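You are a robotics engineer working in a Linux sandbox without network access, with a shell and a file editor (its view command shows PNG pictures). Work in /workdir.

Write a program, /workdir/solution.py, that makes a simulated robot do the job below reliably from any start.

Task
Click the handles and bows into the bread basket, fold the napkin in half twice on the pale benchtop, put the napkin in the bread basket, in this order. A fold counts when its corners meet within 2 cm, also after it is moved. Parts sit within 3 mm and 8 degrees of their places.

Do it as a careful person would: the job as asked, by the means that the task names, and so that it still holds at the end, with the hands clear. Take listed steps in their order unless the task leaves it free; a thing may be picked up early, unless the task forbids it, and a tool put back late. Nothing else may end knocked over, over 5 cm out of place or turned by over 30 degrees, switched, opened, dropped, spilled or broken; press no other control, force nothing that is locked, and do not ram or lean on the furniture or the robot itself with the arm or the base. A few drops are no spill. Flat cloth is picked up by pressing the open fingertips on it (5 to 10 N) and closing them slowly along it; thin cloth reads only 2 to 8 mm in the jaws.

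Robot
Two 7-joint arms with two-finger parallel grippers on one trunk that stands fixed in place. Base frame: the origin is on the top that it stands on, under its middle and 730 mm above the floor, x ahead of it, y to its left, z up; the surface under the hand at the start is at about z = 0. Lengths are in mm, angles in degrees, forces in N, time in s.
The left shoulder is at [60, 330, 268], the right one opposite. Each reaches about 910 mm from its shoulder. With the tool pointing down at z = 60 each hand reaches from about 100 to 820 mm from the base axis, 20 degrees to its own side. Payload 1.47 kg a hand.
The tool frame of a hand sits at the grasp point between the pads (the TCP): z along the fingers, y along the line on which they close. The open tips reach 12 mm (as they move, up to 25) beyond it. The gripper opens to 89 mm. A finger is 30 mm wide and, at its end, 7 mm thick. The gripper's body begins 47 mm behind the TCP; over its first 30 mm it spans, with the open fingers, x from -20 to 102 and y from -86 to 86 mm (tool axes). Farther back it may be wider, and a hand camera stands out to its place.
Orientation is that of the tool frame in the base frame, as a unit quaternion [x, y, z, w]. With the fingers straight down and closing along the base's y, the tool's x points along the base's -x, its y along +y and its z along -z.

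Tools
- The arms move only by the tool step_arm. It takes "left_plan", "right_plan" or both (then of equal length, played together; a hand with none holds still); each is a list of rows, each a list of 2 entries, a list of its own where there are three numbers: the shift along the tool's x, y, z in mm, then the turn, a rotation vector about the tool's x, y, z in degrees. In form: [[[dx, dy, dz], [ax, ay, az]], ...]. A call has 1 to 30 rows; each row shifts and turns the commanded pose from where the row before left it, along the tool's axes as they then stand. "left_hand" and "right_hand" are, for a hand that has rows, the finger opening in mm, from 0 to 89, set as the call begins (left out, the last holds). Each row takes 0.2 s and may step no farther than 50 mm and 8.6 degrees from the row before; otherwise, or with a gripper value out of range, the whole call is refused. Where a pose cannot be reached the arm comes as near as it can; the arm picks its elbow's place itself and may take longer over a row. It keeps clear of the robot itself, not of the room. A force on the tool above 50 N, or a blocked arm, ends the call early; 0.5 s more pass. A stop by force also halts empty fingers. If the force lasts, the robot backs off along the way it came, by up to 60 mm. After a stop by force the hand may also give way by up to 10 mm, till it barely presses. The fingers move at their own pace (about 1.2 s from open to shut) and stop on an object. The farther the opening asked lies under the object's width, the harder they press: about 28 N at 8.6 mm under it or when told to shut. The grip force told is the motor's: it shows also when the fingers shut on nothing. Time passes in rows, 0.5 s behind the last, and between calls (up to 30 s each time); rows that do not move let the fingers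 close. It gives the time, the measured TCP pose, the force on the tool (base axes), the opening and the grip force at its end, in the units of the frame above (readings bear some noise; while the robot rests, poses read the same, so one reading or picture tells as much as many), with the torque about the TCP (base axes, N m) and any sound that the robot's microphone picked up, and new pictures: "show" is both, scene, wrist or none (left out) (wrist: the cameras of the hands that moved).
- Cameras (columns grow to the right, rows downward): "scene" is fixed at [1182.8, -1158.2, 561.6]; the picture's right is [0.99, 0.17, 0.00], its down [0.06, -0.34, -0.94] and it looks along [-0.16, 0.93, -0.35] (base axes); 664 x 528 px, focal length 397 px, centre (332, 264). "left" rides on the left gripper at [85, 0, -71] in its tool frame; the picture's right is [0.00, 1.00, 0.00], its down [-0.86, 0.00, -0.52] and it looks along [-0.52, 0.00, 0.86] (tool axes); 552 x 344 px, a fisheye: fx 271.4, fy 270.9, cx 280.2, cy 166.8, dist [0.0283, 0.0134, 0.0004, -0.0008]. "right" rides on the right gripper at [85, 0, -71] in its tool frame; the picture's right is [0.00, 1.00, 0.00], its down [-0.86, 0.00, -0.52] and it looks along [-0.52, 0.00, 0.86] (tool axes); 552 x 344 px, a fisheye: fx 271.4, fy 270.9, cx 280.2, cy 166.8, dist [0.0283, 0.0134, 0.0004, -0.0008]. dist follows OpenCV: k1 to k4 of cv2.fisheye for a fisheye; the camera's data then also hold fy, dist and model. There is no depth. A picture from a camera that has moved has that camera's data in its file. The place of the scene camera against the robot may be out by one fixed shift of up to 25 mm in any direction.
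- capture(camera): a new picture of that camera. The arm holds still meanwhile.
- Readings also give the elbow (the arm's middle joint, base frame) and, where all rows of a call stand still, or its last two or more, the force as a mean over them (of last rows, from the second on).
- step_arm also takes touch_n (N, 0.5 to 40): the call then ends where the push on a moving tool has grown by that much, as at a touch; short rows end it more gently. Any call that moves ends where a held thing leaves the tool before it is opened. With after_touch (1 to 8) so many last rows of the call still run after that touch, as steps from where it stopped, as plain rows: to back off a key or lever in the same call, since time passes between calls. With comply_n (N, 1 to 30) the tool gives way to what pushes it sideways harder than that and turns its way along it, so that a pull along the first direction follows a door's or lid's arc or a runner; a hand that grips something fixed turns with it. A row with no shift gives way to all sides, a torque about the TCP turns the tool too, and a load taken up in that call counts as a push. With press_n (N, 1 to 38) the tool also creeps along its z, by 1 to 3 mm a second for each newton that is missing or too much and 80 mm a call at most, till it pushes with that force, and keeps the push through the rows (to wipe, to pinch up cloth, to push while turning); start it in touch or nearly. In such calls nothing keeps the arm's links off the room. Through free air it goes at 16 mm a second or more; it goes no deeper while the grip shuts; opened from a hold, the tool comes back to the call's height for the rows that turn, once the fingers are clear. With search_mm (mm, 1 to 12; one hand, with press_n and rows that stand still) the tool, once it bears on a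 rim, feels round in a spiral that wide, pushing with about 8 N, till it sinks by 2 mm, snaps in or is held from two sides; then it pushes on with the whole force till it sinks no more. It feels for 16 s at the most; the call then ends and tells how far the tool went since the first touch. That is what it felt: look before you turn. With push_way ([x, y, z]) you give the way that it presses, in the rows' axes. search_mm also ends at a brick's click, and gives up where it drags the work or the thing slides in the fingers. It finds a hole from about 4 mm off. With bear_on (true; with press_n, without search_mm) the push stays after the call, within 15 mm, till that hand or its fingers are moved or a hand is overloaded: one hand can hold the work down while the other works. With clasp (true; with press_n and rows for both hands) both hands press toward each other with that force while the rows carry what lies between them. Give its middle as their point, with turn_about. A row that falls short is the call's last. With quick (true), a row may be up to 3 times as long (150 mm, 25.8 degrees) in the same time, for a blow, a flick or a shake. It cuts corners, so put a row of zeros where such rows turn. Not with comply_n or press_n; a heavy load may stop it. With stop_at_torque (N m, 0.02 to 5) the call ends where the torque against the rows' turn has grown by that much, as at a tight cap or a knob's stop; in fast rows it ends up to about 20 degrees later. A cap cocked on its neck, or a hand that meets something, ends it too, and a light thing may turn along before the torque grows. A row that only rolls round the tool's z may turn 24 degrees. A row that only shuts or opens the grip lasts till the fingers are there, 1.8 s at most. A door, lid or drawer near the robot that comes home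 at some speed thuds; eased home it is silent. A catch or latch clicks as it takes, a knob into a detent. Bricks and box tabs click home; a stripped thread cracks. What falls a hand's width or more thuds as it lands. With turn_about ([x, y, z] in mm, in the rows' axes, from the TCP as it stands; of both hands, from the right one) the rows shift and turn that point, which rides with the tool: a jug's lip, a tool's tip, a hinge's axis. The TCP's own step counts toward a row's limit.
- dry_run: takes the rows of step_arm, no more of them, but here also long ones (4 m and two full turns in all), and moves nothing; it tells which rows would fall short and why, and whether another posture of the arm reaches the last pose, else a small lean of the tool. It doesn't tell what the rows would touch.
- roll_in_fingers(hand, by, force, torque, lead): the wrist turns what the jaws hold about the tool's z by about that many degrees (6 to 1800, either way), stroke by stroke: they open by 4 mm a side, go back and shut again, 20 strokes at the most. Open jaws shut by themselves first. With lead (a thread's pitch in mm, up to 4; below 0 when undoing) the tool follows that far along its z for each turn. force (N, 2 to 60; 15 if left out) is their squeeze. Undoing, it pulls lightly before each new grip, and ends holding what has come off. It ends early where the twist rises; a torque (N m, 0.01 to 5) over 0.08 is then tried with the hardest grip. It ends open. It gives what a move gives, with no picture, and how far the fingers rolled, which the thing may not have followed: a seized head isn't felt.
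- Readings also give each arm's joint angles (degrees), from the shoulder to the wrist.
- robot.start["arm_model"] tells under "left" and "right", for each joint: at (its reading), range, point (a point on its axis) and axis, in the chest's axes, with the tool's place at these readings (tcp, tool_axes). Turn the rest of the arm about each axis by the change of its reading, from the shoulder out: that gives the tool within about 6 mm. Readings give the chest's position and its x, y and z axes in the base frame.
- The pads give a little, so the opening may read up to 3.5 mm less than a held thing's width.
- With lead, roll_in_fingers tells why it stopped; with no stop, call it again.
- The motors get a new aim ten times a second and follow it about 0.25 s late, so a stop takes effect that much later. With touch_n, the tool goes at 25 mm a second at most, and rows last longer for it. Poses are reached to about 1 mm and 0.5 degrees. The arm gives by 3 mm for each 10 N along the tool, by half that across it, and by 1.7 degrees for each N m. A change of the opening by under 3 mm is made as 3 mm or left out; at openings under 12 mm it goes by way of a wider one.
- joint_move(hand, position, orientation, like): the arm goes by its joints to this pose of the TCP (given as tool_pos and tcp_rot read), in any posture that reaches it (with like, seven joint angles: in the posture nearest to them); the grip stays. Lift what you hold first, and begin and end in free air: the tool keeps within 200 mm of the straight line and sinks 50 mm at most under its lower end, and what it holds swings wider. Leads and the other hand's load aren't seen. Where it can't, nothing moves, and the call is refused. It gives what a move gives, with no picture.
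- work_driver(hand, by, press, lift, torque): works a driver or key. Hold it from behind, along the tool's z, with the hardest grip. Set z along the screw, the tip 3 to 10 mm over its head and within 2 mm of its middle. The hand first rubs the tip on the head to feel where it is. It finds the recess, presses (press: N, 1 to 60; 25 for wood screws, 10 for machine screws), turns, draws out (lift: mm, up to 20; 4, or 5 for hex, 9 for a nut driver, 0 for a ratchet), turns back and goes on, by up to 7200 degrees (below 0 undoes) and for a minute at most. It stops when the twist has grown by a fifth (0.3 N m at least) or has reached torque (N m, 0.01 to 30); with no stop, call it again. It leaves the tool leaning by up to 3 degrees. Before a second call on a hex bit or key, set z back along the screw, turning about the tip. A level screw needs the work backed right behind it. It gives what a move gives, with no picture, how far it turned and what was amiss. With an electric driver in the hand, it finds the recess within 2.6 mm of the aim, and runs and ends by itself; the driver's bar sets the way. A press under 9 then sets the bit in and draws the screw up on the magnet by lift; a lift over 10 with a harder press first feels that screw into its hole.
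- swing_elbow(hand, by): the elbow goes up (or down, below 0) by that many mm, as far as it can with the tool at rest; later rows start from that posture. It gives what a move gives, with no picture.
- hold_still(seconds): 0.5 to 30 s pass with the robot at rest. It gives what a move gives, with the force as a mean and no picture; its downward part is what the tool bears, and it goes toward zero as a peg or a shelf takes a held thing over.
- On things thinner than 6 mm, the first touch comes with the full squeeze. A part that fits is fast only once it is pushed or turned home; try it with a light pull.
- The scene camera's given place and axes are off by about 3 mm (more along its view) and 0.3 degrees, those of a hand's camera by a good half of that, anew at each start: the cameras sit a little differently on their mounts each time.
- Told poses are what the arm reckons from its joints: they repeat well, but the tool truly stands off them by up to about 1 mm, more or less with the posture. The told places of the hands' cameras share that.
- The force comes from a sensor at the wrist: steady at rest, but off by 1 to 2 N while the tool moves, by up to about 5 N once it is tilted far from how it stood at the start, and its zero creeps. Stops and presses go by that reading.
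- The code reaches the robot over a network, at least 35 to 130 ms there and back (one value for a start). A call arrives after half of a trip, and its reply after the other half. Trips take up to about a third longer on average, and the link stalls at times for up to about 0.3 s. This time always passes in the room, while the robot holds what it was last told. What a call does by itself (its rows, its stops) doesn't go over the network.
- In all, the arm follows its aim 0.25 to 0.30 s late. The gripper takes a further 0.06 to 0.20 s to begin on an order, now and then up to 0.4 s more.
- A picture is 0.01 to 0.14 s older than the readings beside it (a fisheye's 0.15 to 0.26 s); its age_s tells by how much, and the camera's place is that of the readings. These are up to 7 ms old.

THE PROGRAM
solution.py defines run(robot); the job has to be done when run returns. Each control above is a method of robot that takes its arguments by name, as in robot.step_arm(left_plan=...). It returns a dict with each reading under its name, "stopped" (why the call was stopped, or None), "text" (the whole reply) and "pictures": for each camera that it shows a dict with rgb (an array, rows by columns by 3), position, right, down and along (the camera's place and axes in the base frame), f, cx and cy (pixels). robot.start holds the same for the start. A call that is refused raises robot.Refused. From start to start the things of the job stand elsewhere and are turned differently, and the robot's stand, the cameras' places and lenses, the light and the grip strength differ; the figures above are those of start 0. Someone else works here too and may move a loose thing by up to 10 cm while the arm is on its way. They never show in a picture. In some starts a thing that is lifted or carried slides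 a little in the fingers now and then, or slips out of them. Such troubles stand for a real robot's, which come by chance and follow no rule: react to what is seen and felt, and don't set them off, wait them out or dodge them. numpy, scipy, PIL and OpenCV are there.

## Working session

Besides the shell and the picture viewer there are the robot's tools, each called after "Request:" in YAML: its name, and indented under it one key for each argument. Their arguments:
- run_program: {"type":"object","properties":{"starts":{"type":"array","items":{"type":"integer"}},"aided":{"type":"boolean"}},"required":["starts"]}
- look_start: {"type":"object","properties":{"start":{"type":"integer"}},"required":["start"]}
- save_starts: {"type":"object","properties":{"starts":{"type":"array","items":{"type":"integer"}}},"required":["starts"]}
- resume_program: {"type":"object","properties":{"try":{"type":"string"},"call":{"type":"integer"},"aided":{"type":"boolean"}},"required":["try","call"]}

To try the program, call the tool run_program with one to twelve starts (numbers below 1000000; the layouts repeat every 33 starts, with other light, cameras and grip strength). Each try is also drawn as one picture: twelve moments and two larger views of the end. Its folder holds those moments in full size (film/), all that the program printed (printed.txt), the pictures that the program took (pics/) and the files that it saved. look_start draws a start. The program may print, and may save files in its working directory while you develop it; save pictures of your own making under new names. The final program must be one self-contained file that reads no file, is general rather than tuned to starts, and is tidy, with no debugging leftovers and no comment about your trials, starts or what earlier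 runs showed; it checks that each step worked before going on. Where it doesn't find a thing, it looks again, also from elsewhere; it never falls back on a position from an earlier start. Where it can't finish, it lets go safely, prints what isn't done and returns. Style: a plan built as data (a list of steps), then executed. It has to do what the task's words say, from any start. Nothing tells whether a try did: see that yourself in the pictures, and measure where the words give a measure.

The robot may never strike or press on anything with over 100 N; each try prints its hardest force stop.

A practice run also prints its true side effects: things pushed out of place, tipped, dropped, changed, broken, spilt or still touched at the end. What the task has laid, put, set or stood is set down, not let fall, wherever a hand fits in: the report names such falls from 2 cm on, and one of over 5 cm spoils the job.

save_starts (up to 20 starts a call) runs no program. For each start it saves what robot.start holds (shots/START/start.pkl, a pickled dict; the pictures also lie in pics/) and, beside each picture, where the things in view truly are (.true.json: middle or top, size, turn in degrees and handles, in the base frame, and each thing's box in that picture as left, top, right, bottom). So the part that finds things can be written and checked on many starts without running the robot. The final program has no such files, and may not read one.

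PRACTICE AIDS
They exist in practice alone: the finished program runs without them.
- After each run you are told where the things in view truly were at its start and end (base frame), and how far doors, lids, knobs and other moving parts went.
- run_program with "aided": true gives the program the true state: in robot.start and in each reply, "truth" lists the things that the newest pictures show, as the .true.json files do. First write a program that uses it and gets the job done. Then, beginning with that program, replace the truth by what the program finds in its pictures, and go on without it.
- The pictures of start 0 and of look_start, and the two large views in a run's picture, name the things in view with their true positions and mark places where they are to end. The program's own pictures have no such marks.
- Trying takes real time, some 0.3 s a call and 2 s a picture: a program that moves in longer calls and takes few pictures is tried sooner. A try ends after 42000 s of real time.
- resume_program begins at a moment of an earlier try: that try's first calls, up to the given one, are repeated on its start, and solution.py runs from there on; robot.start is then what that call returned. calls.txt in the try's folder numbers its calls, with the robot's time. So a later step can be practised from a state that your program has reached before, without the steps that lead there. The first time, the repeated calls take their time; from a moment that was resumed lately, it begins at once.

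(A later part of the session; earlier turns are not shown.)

```bash
cd /workdir && ls && wc -l src/* && cat mk.sh && cat src/a_head.py src/b_geom.py
```

```text
__pycache__
cam.py
dev
last.sh
lp.sh
mk.sh
mont.py
pics
pio.py
runs
shots
solution.py
src
start0
tab.py
v
   13 src/a_head.py
   98 src/b_geom.py
  336 src/c_arm.py
   97 src/d_view.py
  129 src/e_napsee.py
  378 src/m_napkin.py
   42 src/x_steps.py
 1093 total
#!/bin/bash
cd /workdir; cat src/[a-y]_*.py "$@" > solution.py; python3 -m py_compile solution.py
"""Clicks the handles and bows into the bread basket, folds the napkin twice and lays it in.

Lengths are in mm, angles in degrees, forces in N; places are in the robot's base frame.
"""
import contextlib
import itertools
from typing import Callable, NamedTuple

import cv2
import numpy as np
from scipy import ndimage, optimize
from scipy.spatial.transform import Rotation

# ---------------------------------------------------------------- geometry

UP = np.array([0.0, 0.0, 1.0])


class Setback(Exception):
    """A try at a step went wrong; the step may be tried again."""


def unit(v):
    v = np.asarray(v, float)
    return v / (np.linalg.norm(v, axis=-1, keepdims=True) + 1e-12)


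def norm(v):
    return np.linalg.norm(v, axis=-1)


def way(yaw):
    """The level unit vector of a heading."""
    return np.array([np.cos(np.radians(yaw)), np.sin(np.radians(yaw)), 0.0])


def heading(v):
    return float(np.degrees(np.arctan2(v[1], v[0])))


def wrap(angle, period=360.0):
    return (angle + period / 2) % period - period / 2


def at_height(p, z):
    return np.array([p[0], p[1], z], float)


def apart(a, b):
    """The level distance between points."""
    return norm(np.asarray(a)[..., :2] - np.asarray(b)[..., :2])


def turn(vector):
    """The matrix of a rotation vector in degrees."""
    return cv2.Rodrigues(np.radians(np.asarray(vector, float)))[0]


def turn_of(matrix):
    return Rotation.from_matrix(matrix).as_rotvec(degrees=True)


def pointing(yaw, lean=0.0):
    """Tool axes with the fingers down, the camera looking toward yaw and the tips leaning that way."""
    return turn([0, 0, yaw]) @ turn([0, 180 - lean, 0])


class Pose(NamedTuple):
    p: np.ndarray
    R: np.ndarray

    def shifted(self, by):
        return Pose(self.p + by, self.R)

    def lifted_to(self, z):
        return Pose(at_height(self.p, z), self.R)

    def to_base(self, points):
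        return self.p + np.asarray(points, float) @ self.R.T

    def to_own(self, points):
        return (np.asarray(points, float) - self.p) @ self.R

    def carrying(self, other):
        """The pose, in the base frame, of what has the pose other in this frame."""
        return Pose(self.to_base(other.p), self.R @ other.R)

    def inverse(self):
        return Pose(-self.p @ self.R, self.R.T)


def level(p, yaw):
    return Pose(np.asarray(p, float), turn([0, 0, yaw]))


def cheapest(options):
    """Options, given with their costs, in the order of these; without those of endless cost."""
    return sorted((option for option in options if np.isfinite(option[0])), key=lambda option: option[0])


def best_first(rough, refine):
    """Yields what refine makes of rough options, cheapest first, refining no more than is needed for that."""
    rough, ready = cheapest(rough), []
    while rough or ready:
        if rough and (not ready or rough[0][0] + 2 < ready[0][0]):
            cost, option = rough.pop(0)
            ready = cheapest(ready + [(cost + more, refined) for more, refined in refine(option)])
        else:
            yield ready.pop(0)[1]
```

```bash
cd /workdir && cat src/c_arm.py
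```

```text
# ---------------------------------------------------------------- arms

STILL = [[0, 0, 0], [0, 0, 0]]
WIDE = 89                 # the full opening
WRIST = 247               # from the TCP back to the wrist's last bend
TRAVEL_Z = 190            # height of the TCP above which nothing on the bench is in the way
LOW_TRAVEL_Z = 150        # the same where the arm can't get that high
BENCH_DEPTH = 800
WALL_GAP = 90             # what joints keep from the wall behind the bench
WIDE_SIGHT, SPOT_SIGHT = 20, 43       # leans from the fingers' way: of the middle of a hand's view, of a spot clear of them
PARK_YAW = {"left": -15, "right": 200}      # from the bench's length
POST = np.array([[0, 0, 30, 55], [0, 0, 100, 55]] + [[-0.27 * z, 0, 100 + z, 45] for z in range(75, 500, 75)])
HAND = np.array([[0, 0, -100, 30], [0, 45, -65, 22], [0, -45, -65, 22], [85, 0, -75, 20], [0, 0, 0, 25]])


def between(*poses):
    """The poses with others put in between, so that no step is long."""
    steps = [poses[0]]
    for a, b in zip(poses, poses[1:]):
        spin = turn_of(a.R.T @ b.R)
        count = int(max(norm(b.p - a.p) / 130, norm(spin) / 50)) + 1
        steps += [Pose(a.p + (b.p - a.p) * i / count, a.R @ turn(spin * i / count)) for i in range(1, count)] + [b]
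    return steps


def gap(balls, others):
    """The least room between two sets of balls, given as rows of x, y, z and radius."""
    return (norm(balls[:, None, :3] - others[:, :3]) - balls[:, None, 3] - others[:, 3]).min()


def tip_depth(opening):
    """How far the fingertips reach beyond the TCP."""
    return float(np.interp(opening, [0, 15, 30, 45, 55, 70, 89], [24.6, 25.4, 25, 23.7, 22.1, 18.9, 12.6]))


def hand_points(opening):
    """Points on the hand's outside in the tool frame, from the fingertips back to the camera."""
    half, tip = opening / 2, tip_depth(opening)
    outline = [(15, half + 7, tip), (15, half + 8, tip - 12), (15, half + 15, tip - 28), (15, half + 22, tip - 44),
               (15, half + 32, tip - 58), (20, 56 + opening / 3, -47), (20, 25, -47), (20, 56 + opening / 3, -80)]
    fingers = [(x * a, y * b, z) for x, y, z in outline for a in (-1, 0, 1) for b in (-1, 1)]
    return np.array(fingers + [(x, y, z) for x in (45, 65, 85, 102) for y in (-22, 0, 22) for z in (-47, -90)])


class Box(NamedTuple):
    pose: Pose
    half: tuple

    def distance(self, points):
        beyond = np.abs(self.pose.to_own(points)) - self.half
        return norm(np.maximum(beyond, 0)) + np.minimum(beyond.max(-1), 0)


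def room(pose, opening, boxes):
    """How far the hand keeps from some boxes."""
    points = pose.to_base(hand_points(opening))
    return min((box.distance(points).min() for box in boxes), default=np.inf)


class Arm:
    """The readings and the kinematics of one arm."""

    def __init__(self, rig, name, model, chest):
        self.rig, self.name, self.side = rig, name, 1 if name == "left" else -1
        self.parked = self.stays = False      # stays: it holds something where it is while the other arm works
        self.rest, self.limits = np.radians(model["at"]), np.radians(model["range"])
        self.points, self.axes = chest.to_base(model["point"]), unit(model["axis"]) @ chest.R.T
        self.tool = chest.carrying(Pose(model["tcp"], Rotation.from_matrix(np.transpose(model["tool_axes"])).as_matrix()))
        self.base, self.sense = at_height(self.points[0], 0), np.sign(self.axes[0, 2])

    def read(self, what):
        return self.rig.reply[f"{self.name}_{what}"]

    @property
    def pose(self):
        return Pose(np.array(self.read("tool_pos")), Rotation.from_quat(self.read("tcp_rot")).as_matrix())

    @property
    def opening(self):
        return self.read("opening")

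    @property
    def joints(self):
        return np.radians(self.read("joint angles"))

    @property
    def force(self):
        return np.array(self.rig.reply.get(f"{self.name}_mean force") or self.read("ft_force"))

    def chain(self, q):
        """The tool's pose and the joints' points and axes at these joint angles (radians)."""
        R, t, points, axes = np.eye(3), np.zeros(3), np.empty((7, 3)), np.empty((7, 3))
        for i, vector in enumerate(self.axes * (q - self.rest)[:, None]):
            points[i], axes[i] = R @ self.points[i] + t, R @ self.axes[i]
            R = R @ cv2.Rodrigues(vector)[0]
            t = points[i] - R @ self.points[i]
        return Pose(t, R).carrying(self.tool), points, axes

    def balls(self, q):
        """Balls that stand for the arm, from its foot to its hand."""
        tool, points, _ = self.chain(q)
        shoulder, elbow, wrist = points[1], points[3], points[4]
        centres = [self.base + 40 * UP, self.base + 150 * UP, shoulder, (shoulder + elbow) / 2, elbow,
                   (2 * elbow + wrist) / 3, (elbow + 2 * wrist) / 3, wrist, points[6], *tool.to_base(HAND[:, :3])]
        return np.c_[centres, [78, 78, 100, 125, 110, 55, 55, 55, 55, *HAND[:, 3]]]

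    def solve(self, pose, q):
        """The joint angles that lead from q to a pose; None where it is out of reach that way."""
        low, high = self.limits[:, 0] + 0.1, self.limits[:, 1] - 0.1
        low[3] = 0.6
        for _ in range(20):
            tool, points, axes = self.chain(q)
            error = np.r_[pose.p - tool.p, 200 * cv2.Rodrigues(pose.R @ tool.R.T)[0].ravel()]
            if np.abs(error).max() < 1:
                return q
            ease = np.array([1, 1, 0.3, 1, 1, 1, 1])
            for _ in range(2):
                J = np.vstack([np.cross(axes, tool.p - points).T, 200 * axes.T]) * ease
                step = ease * (J.T @ np.linalg.solve(J @ J.T + 100 * np.eye(6), error))
                ease = ease * ~((q <= low) & (step < 0) | (q >= high) & (step > 0))
            q = np.clip(q + step / max(1, np.abs(step).max() / 0.6), low, high)
        return None

    def seeds(self, pose):
        """Rough postures for a pose, elbow up: the wrist as usual and, close by, turned over."""
        wrist = pose.p - WRIST * pose.R[:, 2] - self.base
        roll = heading(wrist) - heading(pose.R[:, 1]) - 90
        yield np.radians([self.sense * heading(wrist), 5, 0, 105, 0, 65, self.sense * wrap(roll)])
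        for side in (1, -1) if norm(wrist[:2]) < 300 else ():
            yield np.radians([self.sense * heading(wrist), -20, 0, 150, 160 * side, -50,
                              self.sense * wrap(roll + 180) + 15 * side])

    def posture(self, *poses):
        """The strain of going through these poses in the easiest posture, and the joint angles at each."""
        best = np.inf, None
        for q in self.seeds(poses[0]):
            path, stops = [], []
            for pose in between(*poses):
                q = self.solve(pose, q)
                if q is None or not self.rig.is_clear(self, q):
                    break
                path.append(q)
                stops += [q] * any(pose is given for given in poses)
            else:
                d = np.abs(np.degrees(path))
                strain = (((d[:, 3] - 100) / 52) ** 4 + (d[:, 2] / 50) ** 2 + (d[:, 4] / 100) ** 2
                          + (np.maximum(0, 35 - d[:, 5]) / 15) ** 2 + (d[:, 6] / 135) ** 4).max()
                if strain < best[0]:
                    best = strain, stops
        return best

    def strain(self, *poses):
        return self.posture(*poses)[0]

    def above(self, *poses):
        """The pose in free air from which the hand comes down to these poses."""
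        first = poses[0]
        over = first.lifted_to(max(first.p[2], TRAVEL_Z))
        return over if np.isfinite(self.strain(over, *poses)) else first.lifted_to(max(first.p[2], LOW_TRAVEL_Z))

    def easiest(self, p, yaw):
        """The pose at a place with the tips leant outward or inward as far as eases the arm."""
        across = np.cross(unit(at_height(p, 0) - self.base), UP)
        poses = {lean: Pose(p, turn(lean * across) @ pointing(yaw)) for lean in (0, 14, 28, 42, -14, -28)}
        return poses[min(poses, key=lambda lean: self.strain(poses[lean]) + (lean / 25) ** 2)]


class Rig:
    """Moves the two arms and keeps the newest readings."""

    def __init__(self, robot):
        self.robot, self.reply, self.bench = robot, robot.start, None
        chest = Pose(np.array(robot.start["chest position"]), np.transpose(robot.start["chest axes"]))
        self.arms = [Arm(self, name, robot.start["arm_model"][name], chest) for name in ("left", "right")]

    def other(self, arm):
        return self.arms[1 - self.arms.index(arm)]

    def call(self, control, **args):
        try:
            self.reply = getattr(self.robot, control)(**args)
        except self.robot.Refused as refusal:
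            raise Setback(f"{control} was refused: {refusal}") from None
        return self.reply

    def is_clear(self, arm, q):
        """Whether a posture keeps off the wall, the arms' feet and the post between them."""
        balls = arm.balls(q)
        if self.bench is not None and self.bench.to_own(balls[4:, :3])[:, 1].max() > BENCH_DEPTH - WALL_GAP:
            return False
        other = self.other(arm)
        if other.stays and gap(balls[2:], other.balls(other.joints)[2:]) < 10:
            return False
        foot = balls[:3] + np.r_[other.base - arm.base, 0]
        return gap(balls[4:], np.vstack([POST, foot])) > 0 and gap(balls[7:], balls[:3] - [0, 0, 0, 10]) > 0

    def strain(self, paths):
        """The strain of taking one arm or both along their poses, in step."""
        total, shapes = 0, []
        for arm, poses in paths.items():
            strain, stops = arm.posture(*poses)
            if stops is None:
                return np.inf
            total += strain
            shapes.append([arm.balls(q) for q in stops])
        least = min(map(gap, *shapes)) if len(shapes) == 2 else np.inf
        return total + (max(0, 25 - least) / 20) ** 2 if least > -15 else np.inf

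    def rows(self, paths, stride, swing):
        """The rows that take each arm along its poses, all arms in step."""
        plans = {arm: [] for arm in paths}
        now = {arm: arm.pose for arm in paths}
        for goals in zip(*paths.values()):
            legs = {arm: (goal.p - now[arm].p, turn_of(now[arm].R.T @ goal.R)) for arm, goal in zip(paths, goals)}
            count = max(int(max(norm(shift) / stride, norm(spin) / swing)) + 1 for shift, spin in legs.values())
            for (arm, (shift, spin)), goal in zip(legs.items(), goals):
                for i in range(count):
                    own = shift @ now[arm].R @ turn(spin * i / count)
                    plans[arm].append([(own / count).tolist(), (spin / count).tolist()])
                now[arm] = goal
        return plans

    def play(self, plans, opening=None, **options):
        """Runs rows; tells why they were stopped, if they were."""
        for first in range(0, max(map(len, plans.values())), 30):
            args = {f"{arm.name}_plan": rows[first:first + 30] for arm, rows in plans.items()}
            if opening is not None:
                args.update({f"{arm.name}_hand": float(opening) for arm in plans})
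            for arm in plans:
                arm.parked = False
            if self.call("step_arm", **args, **options)["stopped"]:
                break
        return self.reply["stopped"]

    def glide_all(self, paths, stride=35, swing=8, **options):
        plans = self.rows(paths, stride, swing)
        return self.play({arm: rows + [STILL] for arm, rows in plans.items()}, **options)

    def glide(self, arm, *poses, **options):
        return self.glide_all({arm: poses}, **options)

    def reach(self, arm, *poses, **options):
        """Glides through free air and makes sure that the tool arrives."""
        stopped = self.glide(arm, *poses, **options)
        if not stopped and norm(arm.pose.p - poses[-1].p) > 1.2:
            stopped = self.glide(arm, poses[-1])
        if stopped or norm(arm.pose.p - poses[-1].p) > 5:
            raise Setback(f"the {arm.name} hand did not get to its place: {stopped or 'out of reach'}")

    def wait(self, arm, rows=1, **options):
        return self.play({arm: [STILL] * rows}, **options)

    def can_glide(self, paths):
        plans = self.rows(paths, 4000, 360)
        text = self.robot.dry_run(**{f"{arm.name}_plan": rows for arm, rows in plans.items()})["text"]
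        return "fall short" not in text

    def rise(self, arm):
        """Takes the hand straight up, clear of all that stands on the bench."""
        if arm.pose.p[2] < LOW_TRAVEL_Z - 5:
            self.glide(arm, arm.above(arm.pose))

    def swing_to(self, arm, pose, *onward):
        """Goes by the joints to a pose in free air, in a posture that suits the onward poses too."""
        stops = arm.posture(pose, *onward)[1]
        if stops is None:
            raise Setback(f"the {arm.name} hand can't reach {pose.p.round()}")
        self.rise(arm)
        other = self.other(arm)
        if min(gap(arm.balls(q)[2:], other.balls(other.joints)[2:]) for q in np.linspace(arm.joints, stops[0], 12)[1:]) < -10:
            raise Setback(f"the {other.name} arm is in the way")
        arm.parked = False
        self.call("joint_move", hand=arm.name, position=pose.p.tolist(),
                  orientation=Rotation.from_matrix(pose.R).as_quat().tolist(), like=np.degrees(stops[0]).tolist())
        if self.reply["stopped"] or norm(arm.pose.p - pose.p) > 10:
            raise Setback(f"the {arm.name} arm was held up: {self.reply['stopped']}")

    def park(self, arm):
        """Swings the arm out along the bench, away from the work."""
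        if not arm.parked and not arm.stays:
            yaw = heading(self.bench.R[:, 0]) + PARK_YAW[arm.name]
            self.swing_to(arm, Pose(arm.base + 590 * way(yaw) + 280 * UP, pointing(yaw + 180)))
            arm.parked = True

    def travel(self, arm, *poses, alone=True):
        """Brings the hand over the first of some poses, at a height where it touches nothing."""
        if alone:
            self.park(self.other(arm))
        self.swing_to(arm, arm.above(*poses), *poses)

    def try_travel(self, arm, *poses, onward=()):
        """Travels, if the arm can and then also gets through the poses; tells whether it did."""
        try:
            self.park(self.other(arm))
            stays, self.other(arm).stays = self.other(arm).stays, False
            try:
                self.swing_to(arm, arm.above(*poses), *poses, *onward)
            finally:
                self.other(arm).stays = stays
        except Setback:
            return False
        return self.can_glide({arm: poses})

    def travel_all(self, paths):
        """Brings one hand or both over the first of their poses."""
        waiting = sorted(paths, key=lambda arm: arm.parked)
        self.travel(waiting[0], *paths[waiting[0]])
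        for arm in waiting[1:]:
            self.travel(arm, *paths[arm], alone=False)

    def see(self, arm):
        return View(self.robot.capture(camera=arm.name)["pictures"][arm.name], arm.opening)

    def look(self, target, distance, shifts=(0,), arms=None, sight=WIDE_SIGHT, yaws=range(0, 360, 30), slants=(0, 15, 30)):
        """Views of a target from the easiest pose, with the camera shifted sideways by each of some amounts."""
        options = []
        for arm, yaw, slant in itertools.product(arms or self.arms, yaws, slants):
            R = pointing(yaw, slant - sight)
            eye = target + distance * (np.cos(np.radians(slant)) * UP - np.sin(np.radians(slant)) * way(yaw))
            poses = [Pose(eye - R @ CAMERA_AT + shift * R[:, 1], R) for shift in shifts]
            moving = 0.3 * (arm.parked and not self.other(arm).parked) + norm(turn_of(arm.pose.R.T @ R)) / 600
            options.append((arm.strain(*poses) + abs(slant - slants[0]) / 25 + moving, arm, poses))
        for cost, arm, poses in sorted(options, key=lambda option: option[0])[:6]:
            if np.isfinite(cost):
                try:
                    self.travel(arm, *poses)
                    views = []
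                    for pose in poses:
                        self.reach(arm, pose, opening=0)
                        views.append(self.see(arm))
                    return views
                except Setback:
                    continue
        raise Setback(f"no hand can look at {target.round()}")
```

```bash
cd /workdir && cat src/m_napkin.py
```

```text
# ---------------------------------------------------------------- handling the napkin

NARROW_PINCH = 32         # takes the top layer
WIDE_PINCH = 58           # takes all layers
PLEAT = 1.3, 7.5          # what the jaws read on a proper pleat, at least and at most
EMPTY = 0.6               # jaws that read less hold nothing
INSET = 16                # of a pinch at a corner: from one hem ...
LIP = 25                  # ... and from the hem that its ridge runs along
HEM_AT = 35               # how far from the bench's edge the front hem comes to lie
CLOSE = 200               # of two hands nearer than this, one leans away
# Ways of the hands, as depths from the bench's edge and heights. Drawn over the edge, a hem can't tuck under.
LAYING_OUT = [(130, 300), (70, 380), (-25, 350), (-25, 265), (90, 225), (240, 125), (287, 50)]
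DRAWN_OUT = (323, 38)
FOLDING = [(90, 200), (-25, 195), (-25, 132), (45, 118), (155, 48), (180, 36)]
OVER_THE_RIM = [(-160, 215), (-160, 150), (-90, 135), (-10, 105), (35, 55), (52, 40)]     # from the basket's middle


class Pinch(NamedTuple):
    p: np.ndarray
    ridge: float          # heading of the pleat, with the bulk of the cloth to its left; it forms best along the weave
    width: float = NARROW_PINCH
    side: int = 0         # the side of the hand that it is meant for, if any

    def poses(self):
        return [Pose(at_height(self.p, tip_depth(self.width)), pointing(self.ridge + flip)) for flip in (0, 180)]


def corner_pinch(corner, side):
    """The pinch at a corner with its ridge along the left (1) or the right (-1) hem."""
    along, inward = corner.inward + 45 * side, corner.inward - 45 * side
    return Pinch(corner.p + INSET * way(along) + LIP * way(inward), inward - 90, side=side)


def tilted(pose, vector):
    """The pose turned about the shut fingertips."""
    tip = pose.to_base([0, 0, tip_depth(0)])
    return Pose(tip + turn(vector) @ (pose.p - tip), turn(vector) @ pose.R)


class Hold(NamedTuple):
    """How the napkin hangs between both hands."""
    facings: dict         # of the hands' cameras, from the bench's length
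    tilts: dict           # of the hands about their closing lines
    span: float
    frame: Pose           # the hands keep to either side of its y axis


class NapkinWork:
    """Spreads the napkin, folds it twice and lays it in the basket."""

    def __init__(self, scene):
        self.scene, self.rig = scene, scene.rig
        self.left, self.right = self.rig.arms
        self.cloth = self.hems = self.nose = None

    # ---- looking

    def look(self, distance=430, shifts=(-110, 0, 110), arms=None):
        """Finds the napkin as it lies now; gives the views."""
        for farther in (0, 40, 90):
            target = at_height(self.scene.napkin_at, 0)
            views = self.rig.look(target, distance + farther, shifts, arms)
            self.cloth = Cloth(views, level(target, self.scene.yaw))
            self.scene.napkin_at = self.cloth.middle
            if self.cloth.whole or arms:
                break
        return views

    def inner_rim(self, holder):
        """Pinches on that rim of the trailing napkin which faces the free hand."""
        held = holder.pose.p
        self.look(380, (-50, 50), [self.rig.other(holder)])
        rim, trailing = self.cloth.outline, heading(self.cloth.middle - held)
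        for length in (225, 250, 195):
            ring = rim[np.abs(apart(rim, held) - length) < 6]
            if len(ring):
                yield self.cloth.pinch_near(min(ring, key=lambda p: holder.side * wrap(heading(p - held) - trailing)))

    def hem_end(self, holder):
        """The pinch at the far end of the hem that runs straight from the holding hand."""
        held = holder.pose.p
        target = at_height(held, 0) - self.scene.area.R @ [50 * holder.side, NAPKIN - 60, 0]
        views = self.rig.look(target, 380, (-80, 0, 80), [self.rig.other(holder)], SPOT_SIGHT)
        for corner in agreeing(views, level(target, self.scene.yaw), (440, 440)):
            off = wrap(heading(held - corner.p) - corner.inward)
            if 235 < apart(corner.p, held) < 305 and abs(off + 45 * holder.side) < 25:
                yield corner_pinch(corner, -holder.side)

    # ---- pinching

    def pinch(self, arm, pose, width):
        """Presses the open fingertips on the cloth and shuts them."""
        rig = self.rig
        for wider in (0, 8, 16):
            rig.reach(arm, pose.shifted(40 * UP), opening=width + wider)
            rig.glide(arm, pose.shifted(-8 * UP), stride=5, touch_n=4)
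            rig.wait(arm, 3, press_n=8)
            rig.wait(arm, 2, opening=0, press_n=8)
            rig.glide(arm, arm.pose.shifted(8 * UP))
            if PLEAT[0] <= arm.opening < PLEAT[1]:
                return
            self.let_go([arm], width, rise=20)
        raise Setback("the fingers did not get hold of the napkin")

    def carry(self, paths, stride=22, **options):
        stopped = self.rig.glide_all(paths, stride=stride, **options)
        if min(arm.opening for arm in paths) < EMPTY:
            raise Setback("the napkin has left the fingers")
        if stopped and "touch_n" not in options:
            raise Setback(f"the napkin could not be carried: {stopped}")

    def let_go(self, arms, opening=34, rise=70, **options):
        for _ in range(3):
            self.rig.play({arm: [STILL] * 2 for arm in arms}, opening=opening, **options)
            if min(arm.opening for arm in arms) > opening - 6:
                break
            self.rig.glide_all({arm: [arm.pose.shifted(8 * UP)] for arm in arms})
        self.rig.glide_all({arm: [arm.pose.shifted(rise * UP)] for arm in arms}, stride=20)

    def holding(self):
        return [arm for arm in self.rig.arms if EMPTY < arm.opening < 15]

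    def put_down(self):
        """Lays whatever hangs from the fingers on the bench and lets go."""
        area = self.scene.area
        self.left.stays = self.right.stays = False
        holding = self.holding()
        if holding and max(arm.pose.p[2] for arm in holding) > 75:
            if len(holding) == 1:
                self.rig.park(self.rig.other(holding[0]))
            middle = np.mean([arm.pose.p for arm in holding], 0)
            shift = at_height(area.to_base([0, 230, 0]) - middle, 0)
            self.rig.glide_all({arm: [arm.pose.lifted_to(max(middle[2], 240)), arm.pose.shifted(shift / 2).lifted_to(220),
                                      arm.pose.shifted(shift).lifted_to(50)] for arm in holding}, stride=22)
            self.scene.napkin_at = area.to_base([0, 160, 0])
        if holding:
            self.let_go(holding)

    def fits(self, poses, opening, margin=5):
        return all(room(pose, opening, self.scene.boxes) > margin for pose in poses)

    # ---- with one hand

    def take_single(self, pinches, route):
        """Takes the napkin at the handiest of some pinches, given with their costs; route yields ways on, with theirs."""
        def ways(pinch):
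            for arm, pose in itertools.product(self.rig.arms, pinch.poses()):
                if pinch.side in (0, arm.side) and self.fits([pose], pinch.width) and np.isfinite(arm.strain(pose)):
                    yield from cheapest((cost + arm.strain(pose.lifted_to(LOW_TRAVEL_Z), pose, *onward), (arm, pinch, pose, onward))
                                        for cost, onward in route(arm, pinch, pose) if self.fits(between(pose, *onward), 30))[:1]

        for arm, pinch, pose, onward in best_first(pinches, ways):
            if self.rig.try_travel(arm, pose, *onward):
                self.pinch(arm, pose, pinch.width)
                return arm, onward
        raise Setback("no hand can take the napkin where it lies")

    def lane(self, holder, facing):
        """The line along which a hand is to lay a hem for the other hand to take up its end, and the cost of that."""
        area, options = self.scene.area, []
        for cost, aside in enumerate(holder.side * np.array([110, 70, 30])):
            grips = {holder: self.track(holder, facing + 90 * holder.side, aside, [DRAWN_OUT]),
                     self.rig.other(holder): Pinch(area.to_base([aside, HEM_AT + INSET, 0]), self.scene.yaw + 90).poses()}
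            ways = self.ways_abreast(grips, LAYING_OUT[::2], area, {holder: facing})
            options.append((min([12] + [way[0] for way in ways]) + cost, aside))
        return min(options)

    def trail(self, corners):
        """Lifts the napkin by a corner and trails it over the bench: the hem square to the pleat comes to lie straight."""
        area, cloth = self.scene.area, self.cloth
        pinches = [(150 * max(0, 0.98 - corner.score), corner_pinch(corner, side)) for corner in corners[:3] for side in (1, -1)]
        rim = cloth.outline[area.to_own(cloth.outline)[:, 1] > 10][::15]
        tips = rim[np.argsort(-apart(rim, cloth.middle))]
        pinches += [(25 + 2 * rank, cloth.pinch_near(p)) for rank, p in enumerate(tips[::max(1, len(tips) // 10)])]
        lanes = {(arm, facing): self.lane(arm, facing) for arm in self.rig.arms for facing in (0, 180)}

        def route(arm, pinch, pose):
            yaw = heading(-pose.R[:, 0])
            facing = round(yaw - pinch.ridge) % 360
            cost, aside = lanes[arm, facing]
            top = min((area.to_base([aside - across * arm.side, 70, 400]) for across in (170, 130, 90)),
                      key=lambda p: arm.strain(arm.easiest(p, heading(arm.base - p))) // 3)
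            later = self.track(arm, facing + 90 * arm.side, aside, LAYING_OUT[::2]) + self.track(arm, facing, aside, LAYING_OUT[:1])
            for more, slant in enumerate((150, 130, 110)):
                short = wrap(self.scene.yaw + slant * arm.side - pinch.ridge)
                for twist in (short, short - 360 * np.sign(short)):
                    rising = [arm.easiest(top, yaw + twist * part) for part in (0.1, 0.55, 1)]
                    end = self.track(arm, facing + slant * arm.side, aside, [DRAWN_OUT])
                    yield cost + more + (twist / 150) ** 2, [pose.lifted_to(150), *rising, *end, *later]

        arm, onward = self.take_single(pinches, route)
        self.carry({arm: onward[:5]}, stride=26)
        self.scene.napkin_at = (onward[3].p + onward[4].p) / 2
        facing = round(heading(-onward[-1].R[:, 0]) - self.scene.yaw) % 360
        return arm, facing, lanes[arm, facing][1]

    # ---- with both hands

    def track(self, arm, facing, aside, stops, frame=None, tilt=0):
        """A hand's poses through some depths and heights over the work area, leant to and fro as eases the arm."""
        frame, poses = frame or self.scene.area, []
        for depth, z in stops:
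            pose = frame.carrying(Pose(np.array([aside, depth, z]), pointing(facing)))
            pose = tilted(pose, tilt * pose.R[:, 1])
            leant = {lean: tilted(pose, lean * frame.R[:, 0]) for lean in (range(-45, 46, 15) if z > 40 else [0])}
            pose = leant[min(leant, key=lambda lean: arm.strain(leant[lean]) + (lean / 28) ** 2)]
            while not self.fits([pose], 36):
                pose = pose.shifted(8 * UP)
            poses.append(pose)
        return poses

    def abreast(self, hold, stops):
        return {arm: self.track(arm, hold.facings[arm], arm.side * hold.span / 2, stops, hold.frame, hold.tilts[arm])
                for arm in self.rig.arms}

    def ways_abreast(self, grips, stops, frame, facings):
        """Yields the costs, grips, paths and holds with which both hands can go from some grips through some stops."""
        arms = self.rig.arms
        for poses in itertools.product(*(grips[arm] for arm in arms)):
            line, middle = poses[0].p - poses[1].p, (poses[0].p + poses[1].p) / 2
            twist, span = wrap(self.scene.yaw - heading(line)), norm(line[:2])
            if abs(twist) > 135 or not self.fits(poses, WIDE_PINCH if span < CLOSE else NARROW_PINCH):
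                continue
            grip, halfway = dict(zip(arms, poses)), turn([0, 0, twist / 2])
            centre = at_height((middle + frame.to_base([0, stops[0][0], 0])) / 2, 0)
            nearest = {arm: 90 * round(wrap(heading(-grip[arm].R[:, 0]) + twist - self.scene.yaw) / 90) for arm in arms}
            for away in arms if span < CLOSE and not facings else [None]:
                tilts = {arm: 0 if arm is not away else -14 if grip[arm].R[:, 0] @ line * arm.side > 0 else 25 for arm in arms}
                hold = Hold({**nearest, **facings}, tilts, span, frame)
                paths = self.abreast(hold, stops)
                for arm in arms:
                    pose = tilted(grip[arm], tilts[arm] * grip[arm].R[:, 1])
                    turning = Pose(centre + halfway @ at_height(pose.p - middle, 200), halfway @ pose.R)
                    paths[arm][:0] = pose.shifted(10 * UP), pose.lifted_to(LOW_TRAVEL_Z), turning
                yield self.rig.strain(paths) + any(tilts.values()) * max(tilts.values()) / 25, grip, paths, hold

    def take_pair(self, choices, stops, frame=None, facings=None):
        """Takes the napkin with both hands and lifts it. Each choice gives the free hands' pinches; facings is for a holding hand."""
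        rig, facings, ways = self.rig, facings or {}, []
        for pinches in choices:
            grips = {arm: pinches[arm].poses() if arm in pinches else [arm.pose] for arm in rig.arms}
            self.left.stays = self.right.stays = False
            ways += [(*way, pinches) for way in self.ways_abreast(grips, stops, frame or self.scene.area, facings) if way[0] < 25]
        for _, grip, paths, hold, pinches in cheapest(ways)[:6]:
            self.left.stays, self.right.stays = self.left in facings, self.right in facings
            order = sorted(pinches, key=lambda arm: (not hold.tilts[arm], arm.parked))
            for arm in order:
                outward = 60 * unit(at_height(grip[arm].p - grip[rig.other(arm)].p, 0)) * (hold.span < CLOSE)
                if not rig.try_travel(arm, grip[arm].shifted(outward).lifted_to(110), grip[arm], onward=paths[arm]):
                    break
                self.pinch(arm, grip[arm], pinches[arm].width)
                arm.stays = True
                if hold.tilts[arm]:
                    self.carry({arm: paths[arm][:1]})
            else:
                self.left.stays = self.right.stays = False
                self.carry({arm: path[1:4] for arm, path in paths.items()}, stride=20)
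                return hold
            if arm is not order[0]:
                break
        raise Setback("the two hands do not get at the napkin")

    def hang(self, choices, frame=None, facings=None):
        """Hangs the napkin taut between both hands and draws it onto the bench."""
        hold = self.take_pair(choices, LAYING_OUT, frame, facings)
        self.carry(self.abreast(hold._replace(span=NAPKIN), LAYING_OUT[:1]), stride=5, touch_n=4)
        self.carry(self.abreast(hold._replace(span=apart(self.left.pose.p, self.right.pose.p) - 6), LAYING_OUT[1:]))
        self.scene.napkin_at = hold.frame.to_base([0, HEM_AT + NAPKIN / 2, 0])

    # ---- steps

    def open_out(self, corners):
        """Takes a corner, lays one of its hems straight and hangs the napkin from that."""
        area = self.scene.area
        holder, facing, aside = self.trail(corners)
        helper, holder.stays = self.rig.other(holder), True
        lane = area.shifted((aside - 110 * holder.side) * area.R[:, 0])
        self.hang([{helper: pinch} for pinch in self.inner_rim(holder)], lane, {holder: facing + 90 * holder.side})
        self.let_go([helper], 45)
        self.carry({holder: self.track(holder, facing + 90 * holder.side, area.to_own(holder.pose.p)[0], [DRAWN_OUT])}, stride=15)
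        holder.stays = True
        self.hang([{helper: pinch} for pinch in self.hem_end(holder)], area, {holder: facing})

    def spread(self):
        """Opens the napkin out, round after round, till a half of it lies flat."""
        for _ in range(4):
            corners = agreeing(self.look(), self.cloth.plan.frame)
            self.hems = [hem for hem in flat_halves(self.cloth, corners)]
            if self.hems:
                return
            ends = [{self.left: corner_pinch(a, side), self.right: corner_pinch(b, -side)}
                    for hem in straight_hems(self.cloth, corners) for side, (a, b) in ((1, hem), (-1, hem[::-1]))]
            try:
                try:
                    self.hang(ends)
                except Setback:
                    if self.holding():
                        raise
                    self.open_out(corners)
            except Setback as setback:
                print(f"  while spreading: {setback}")
            self.put_down()

    def check_spread(self):
        if not self.hems:
            raise Setback("the napkin would not open out")

    def fold(self, lines):
        """Lifts the napkin by the ends of a centre line, so that its halves fall together, and lays it on its side."""
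        hold = self.take_pair([dict(zip(self.rig.arms, ends)) for line in lines for ends in (line, line[::-1])], FOLDING)
        self.carry(self.abreast(hold, FOLDING[1:3]), stride=15)
        self.rig.wait(self.left, 3)
        self.carry(self.abreast(hold, FOLDING[3:]), stride=15)
        self.let_go(self.rig.arms)
        self.scene.napkin_at = hold.frame.to_base([0, FOLDING[-1][0] - 60, 0])

    def fold_once(self):
        self.fold([[Pinch(hem.to_base([side * (NAPKIN / 2 - 22), NAPKIN / 2, 0]), heading(hem.R[:, 0])) for side in (1, -1)]
                   for hem in self.hems])

    def fold_again(self):
        strip, size = self.cloth.rectangle(self.scene.yaw)
        self.fold([[Pinch(strip.to_base([0, side * (size[1] / 2 - 24), 0]), heading(strip.R[:, 1]), WIDE_PINCH) for side in (1, -1)]])
        self.nose = self.scene.yaw + 90

    def put_in_basket(self):
        """Takes the folded napkin by its last fold and draws it into the basket over the front rim."""
        square, size = self.cloth.rectangle(self.nose)
        basket = self.scene.basket.carrying(level([0, 0, 0], 90))

        def route(arm, pinch, pose):
            R = turn([0, 0, wrap(heading(basket.R[:, 0]) - heading(square.R[:, 0]))]) @ pose.R
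            yield 0, [pose.lifted_to(150)] + [Pose(basket.to_base([x, 0, z]) - 15 * R[:, 0], R) for x, z in OVER_THE_RIM]

        pinch = Pinch(square.to_base([size[0] / 2 - 24, 0, 0]), heading(square.R[:, 1]), WIDE_PINCH)
        self.lay_square(*self.take_single([(0, pinch)], route))

    def lay_square(self, arm, onward):
        self.carry({arm: onward[:2]}, stride=15)
        self.rig.wait(arm, 4)
        self.carry({arm: onward[2:]}, stride=15)
        self.let_go([arm])
        self.nose = heading(onward[-1].p - onward[1].p)
        self.scene.napkin_at = onward[-1].p - 55 * way(self.nose)

    def check_shape(self, length, width, yaw):
        """Makes sure that the napkin lies as a full rectangle of this size."""
        self.look(330, (-60, 60))
        _, size = self.cloth.rectangle(yaw)
        if np.abs(size - 6 - [length, width]).max() > 15 or self.cloth.area < 0.9 * size.prod():
            raise Setback(f"the napkin measures {size.round()} and is not folded square")

    def check_in_basket(self):
        self.check_shape(NAPKIN / 2, NAPKIN / 2, heading(self.scene.basket.R[:, 0]))
        if self.scene.basket_gap(self.cloth.outline).max() > -10:
            raise Setback("the napkin is not well inside the basket")


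def straight_hems(cloth, corners):
    """The left and the right corner, as seen from the bulk of the cloth, of each hem that lies straight."""
    for left, right in itertools.permutations(corners, 2):
        along = heading(left.p - right.p)
        if (left.parity != right.parity and abs(apart(left.p, right.p) - NAPKIN + 4) < 16 and min(left.score, right.score) > 0.93
                and max(abs(wrap(left.inward - along - 135)), abs(wrap(right.inward - along - 45))) < 20
                and apart(np.linspace(left.p, right.p, 20)[:, None], cloth.outline).min(1).max() < 25):
            yield left, right


def flat_halves(cloth, corners):
    """The frames of those hems behind which a good half of the napkin lies flat and whole."""
    for left, right in straight_hems(cloth, corners):
        hem = level((left.p + right.p) / 2, heading(left.p - right.p))
        rim = hem.to_base([(side * NAPKIN / 2, depth, 0) for side in (1, -1) for depth in range(0, 220, 20)]
                          + [(x, 0, 0) for x in range(-120, 121, 40)])
        if cloth.area > 0.8 * NAPKIN ** 2 and apart(rim[:, None], cloth.outline).min(1).max() < 18:
            yield hem
```

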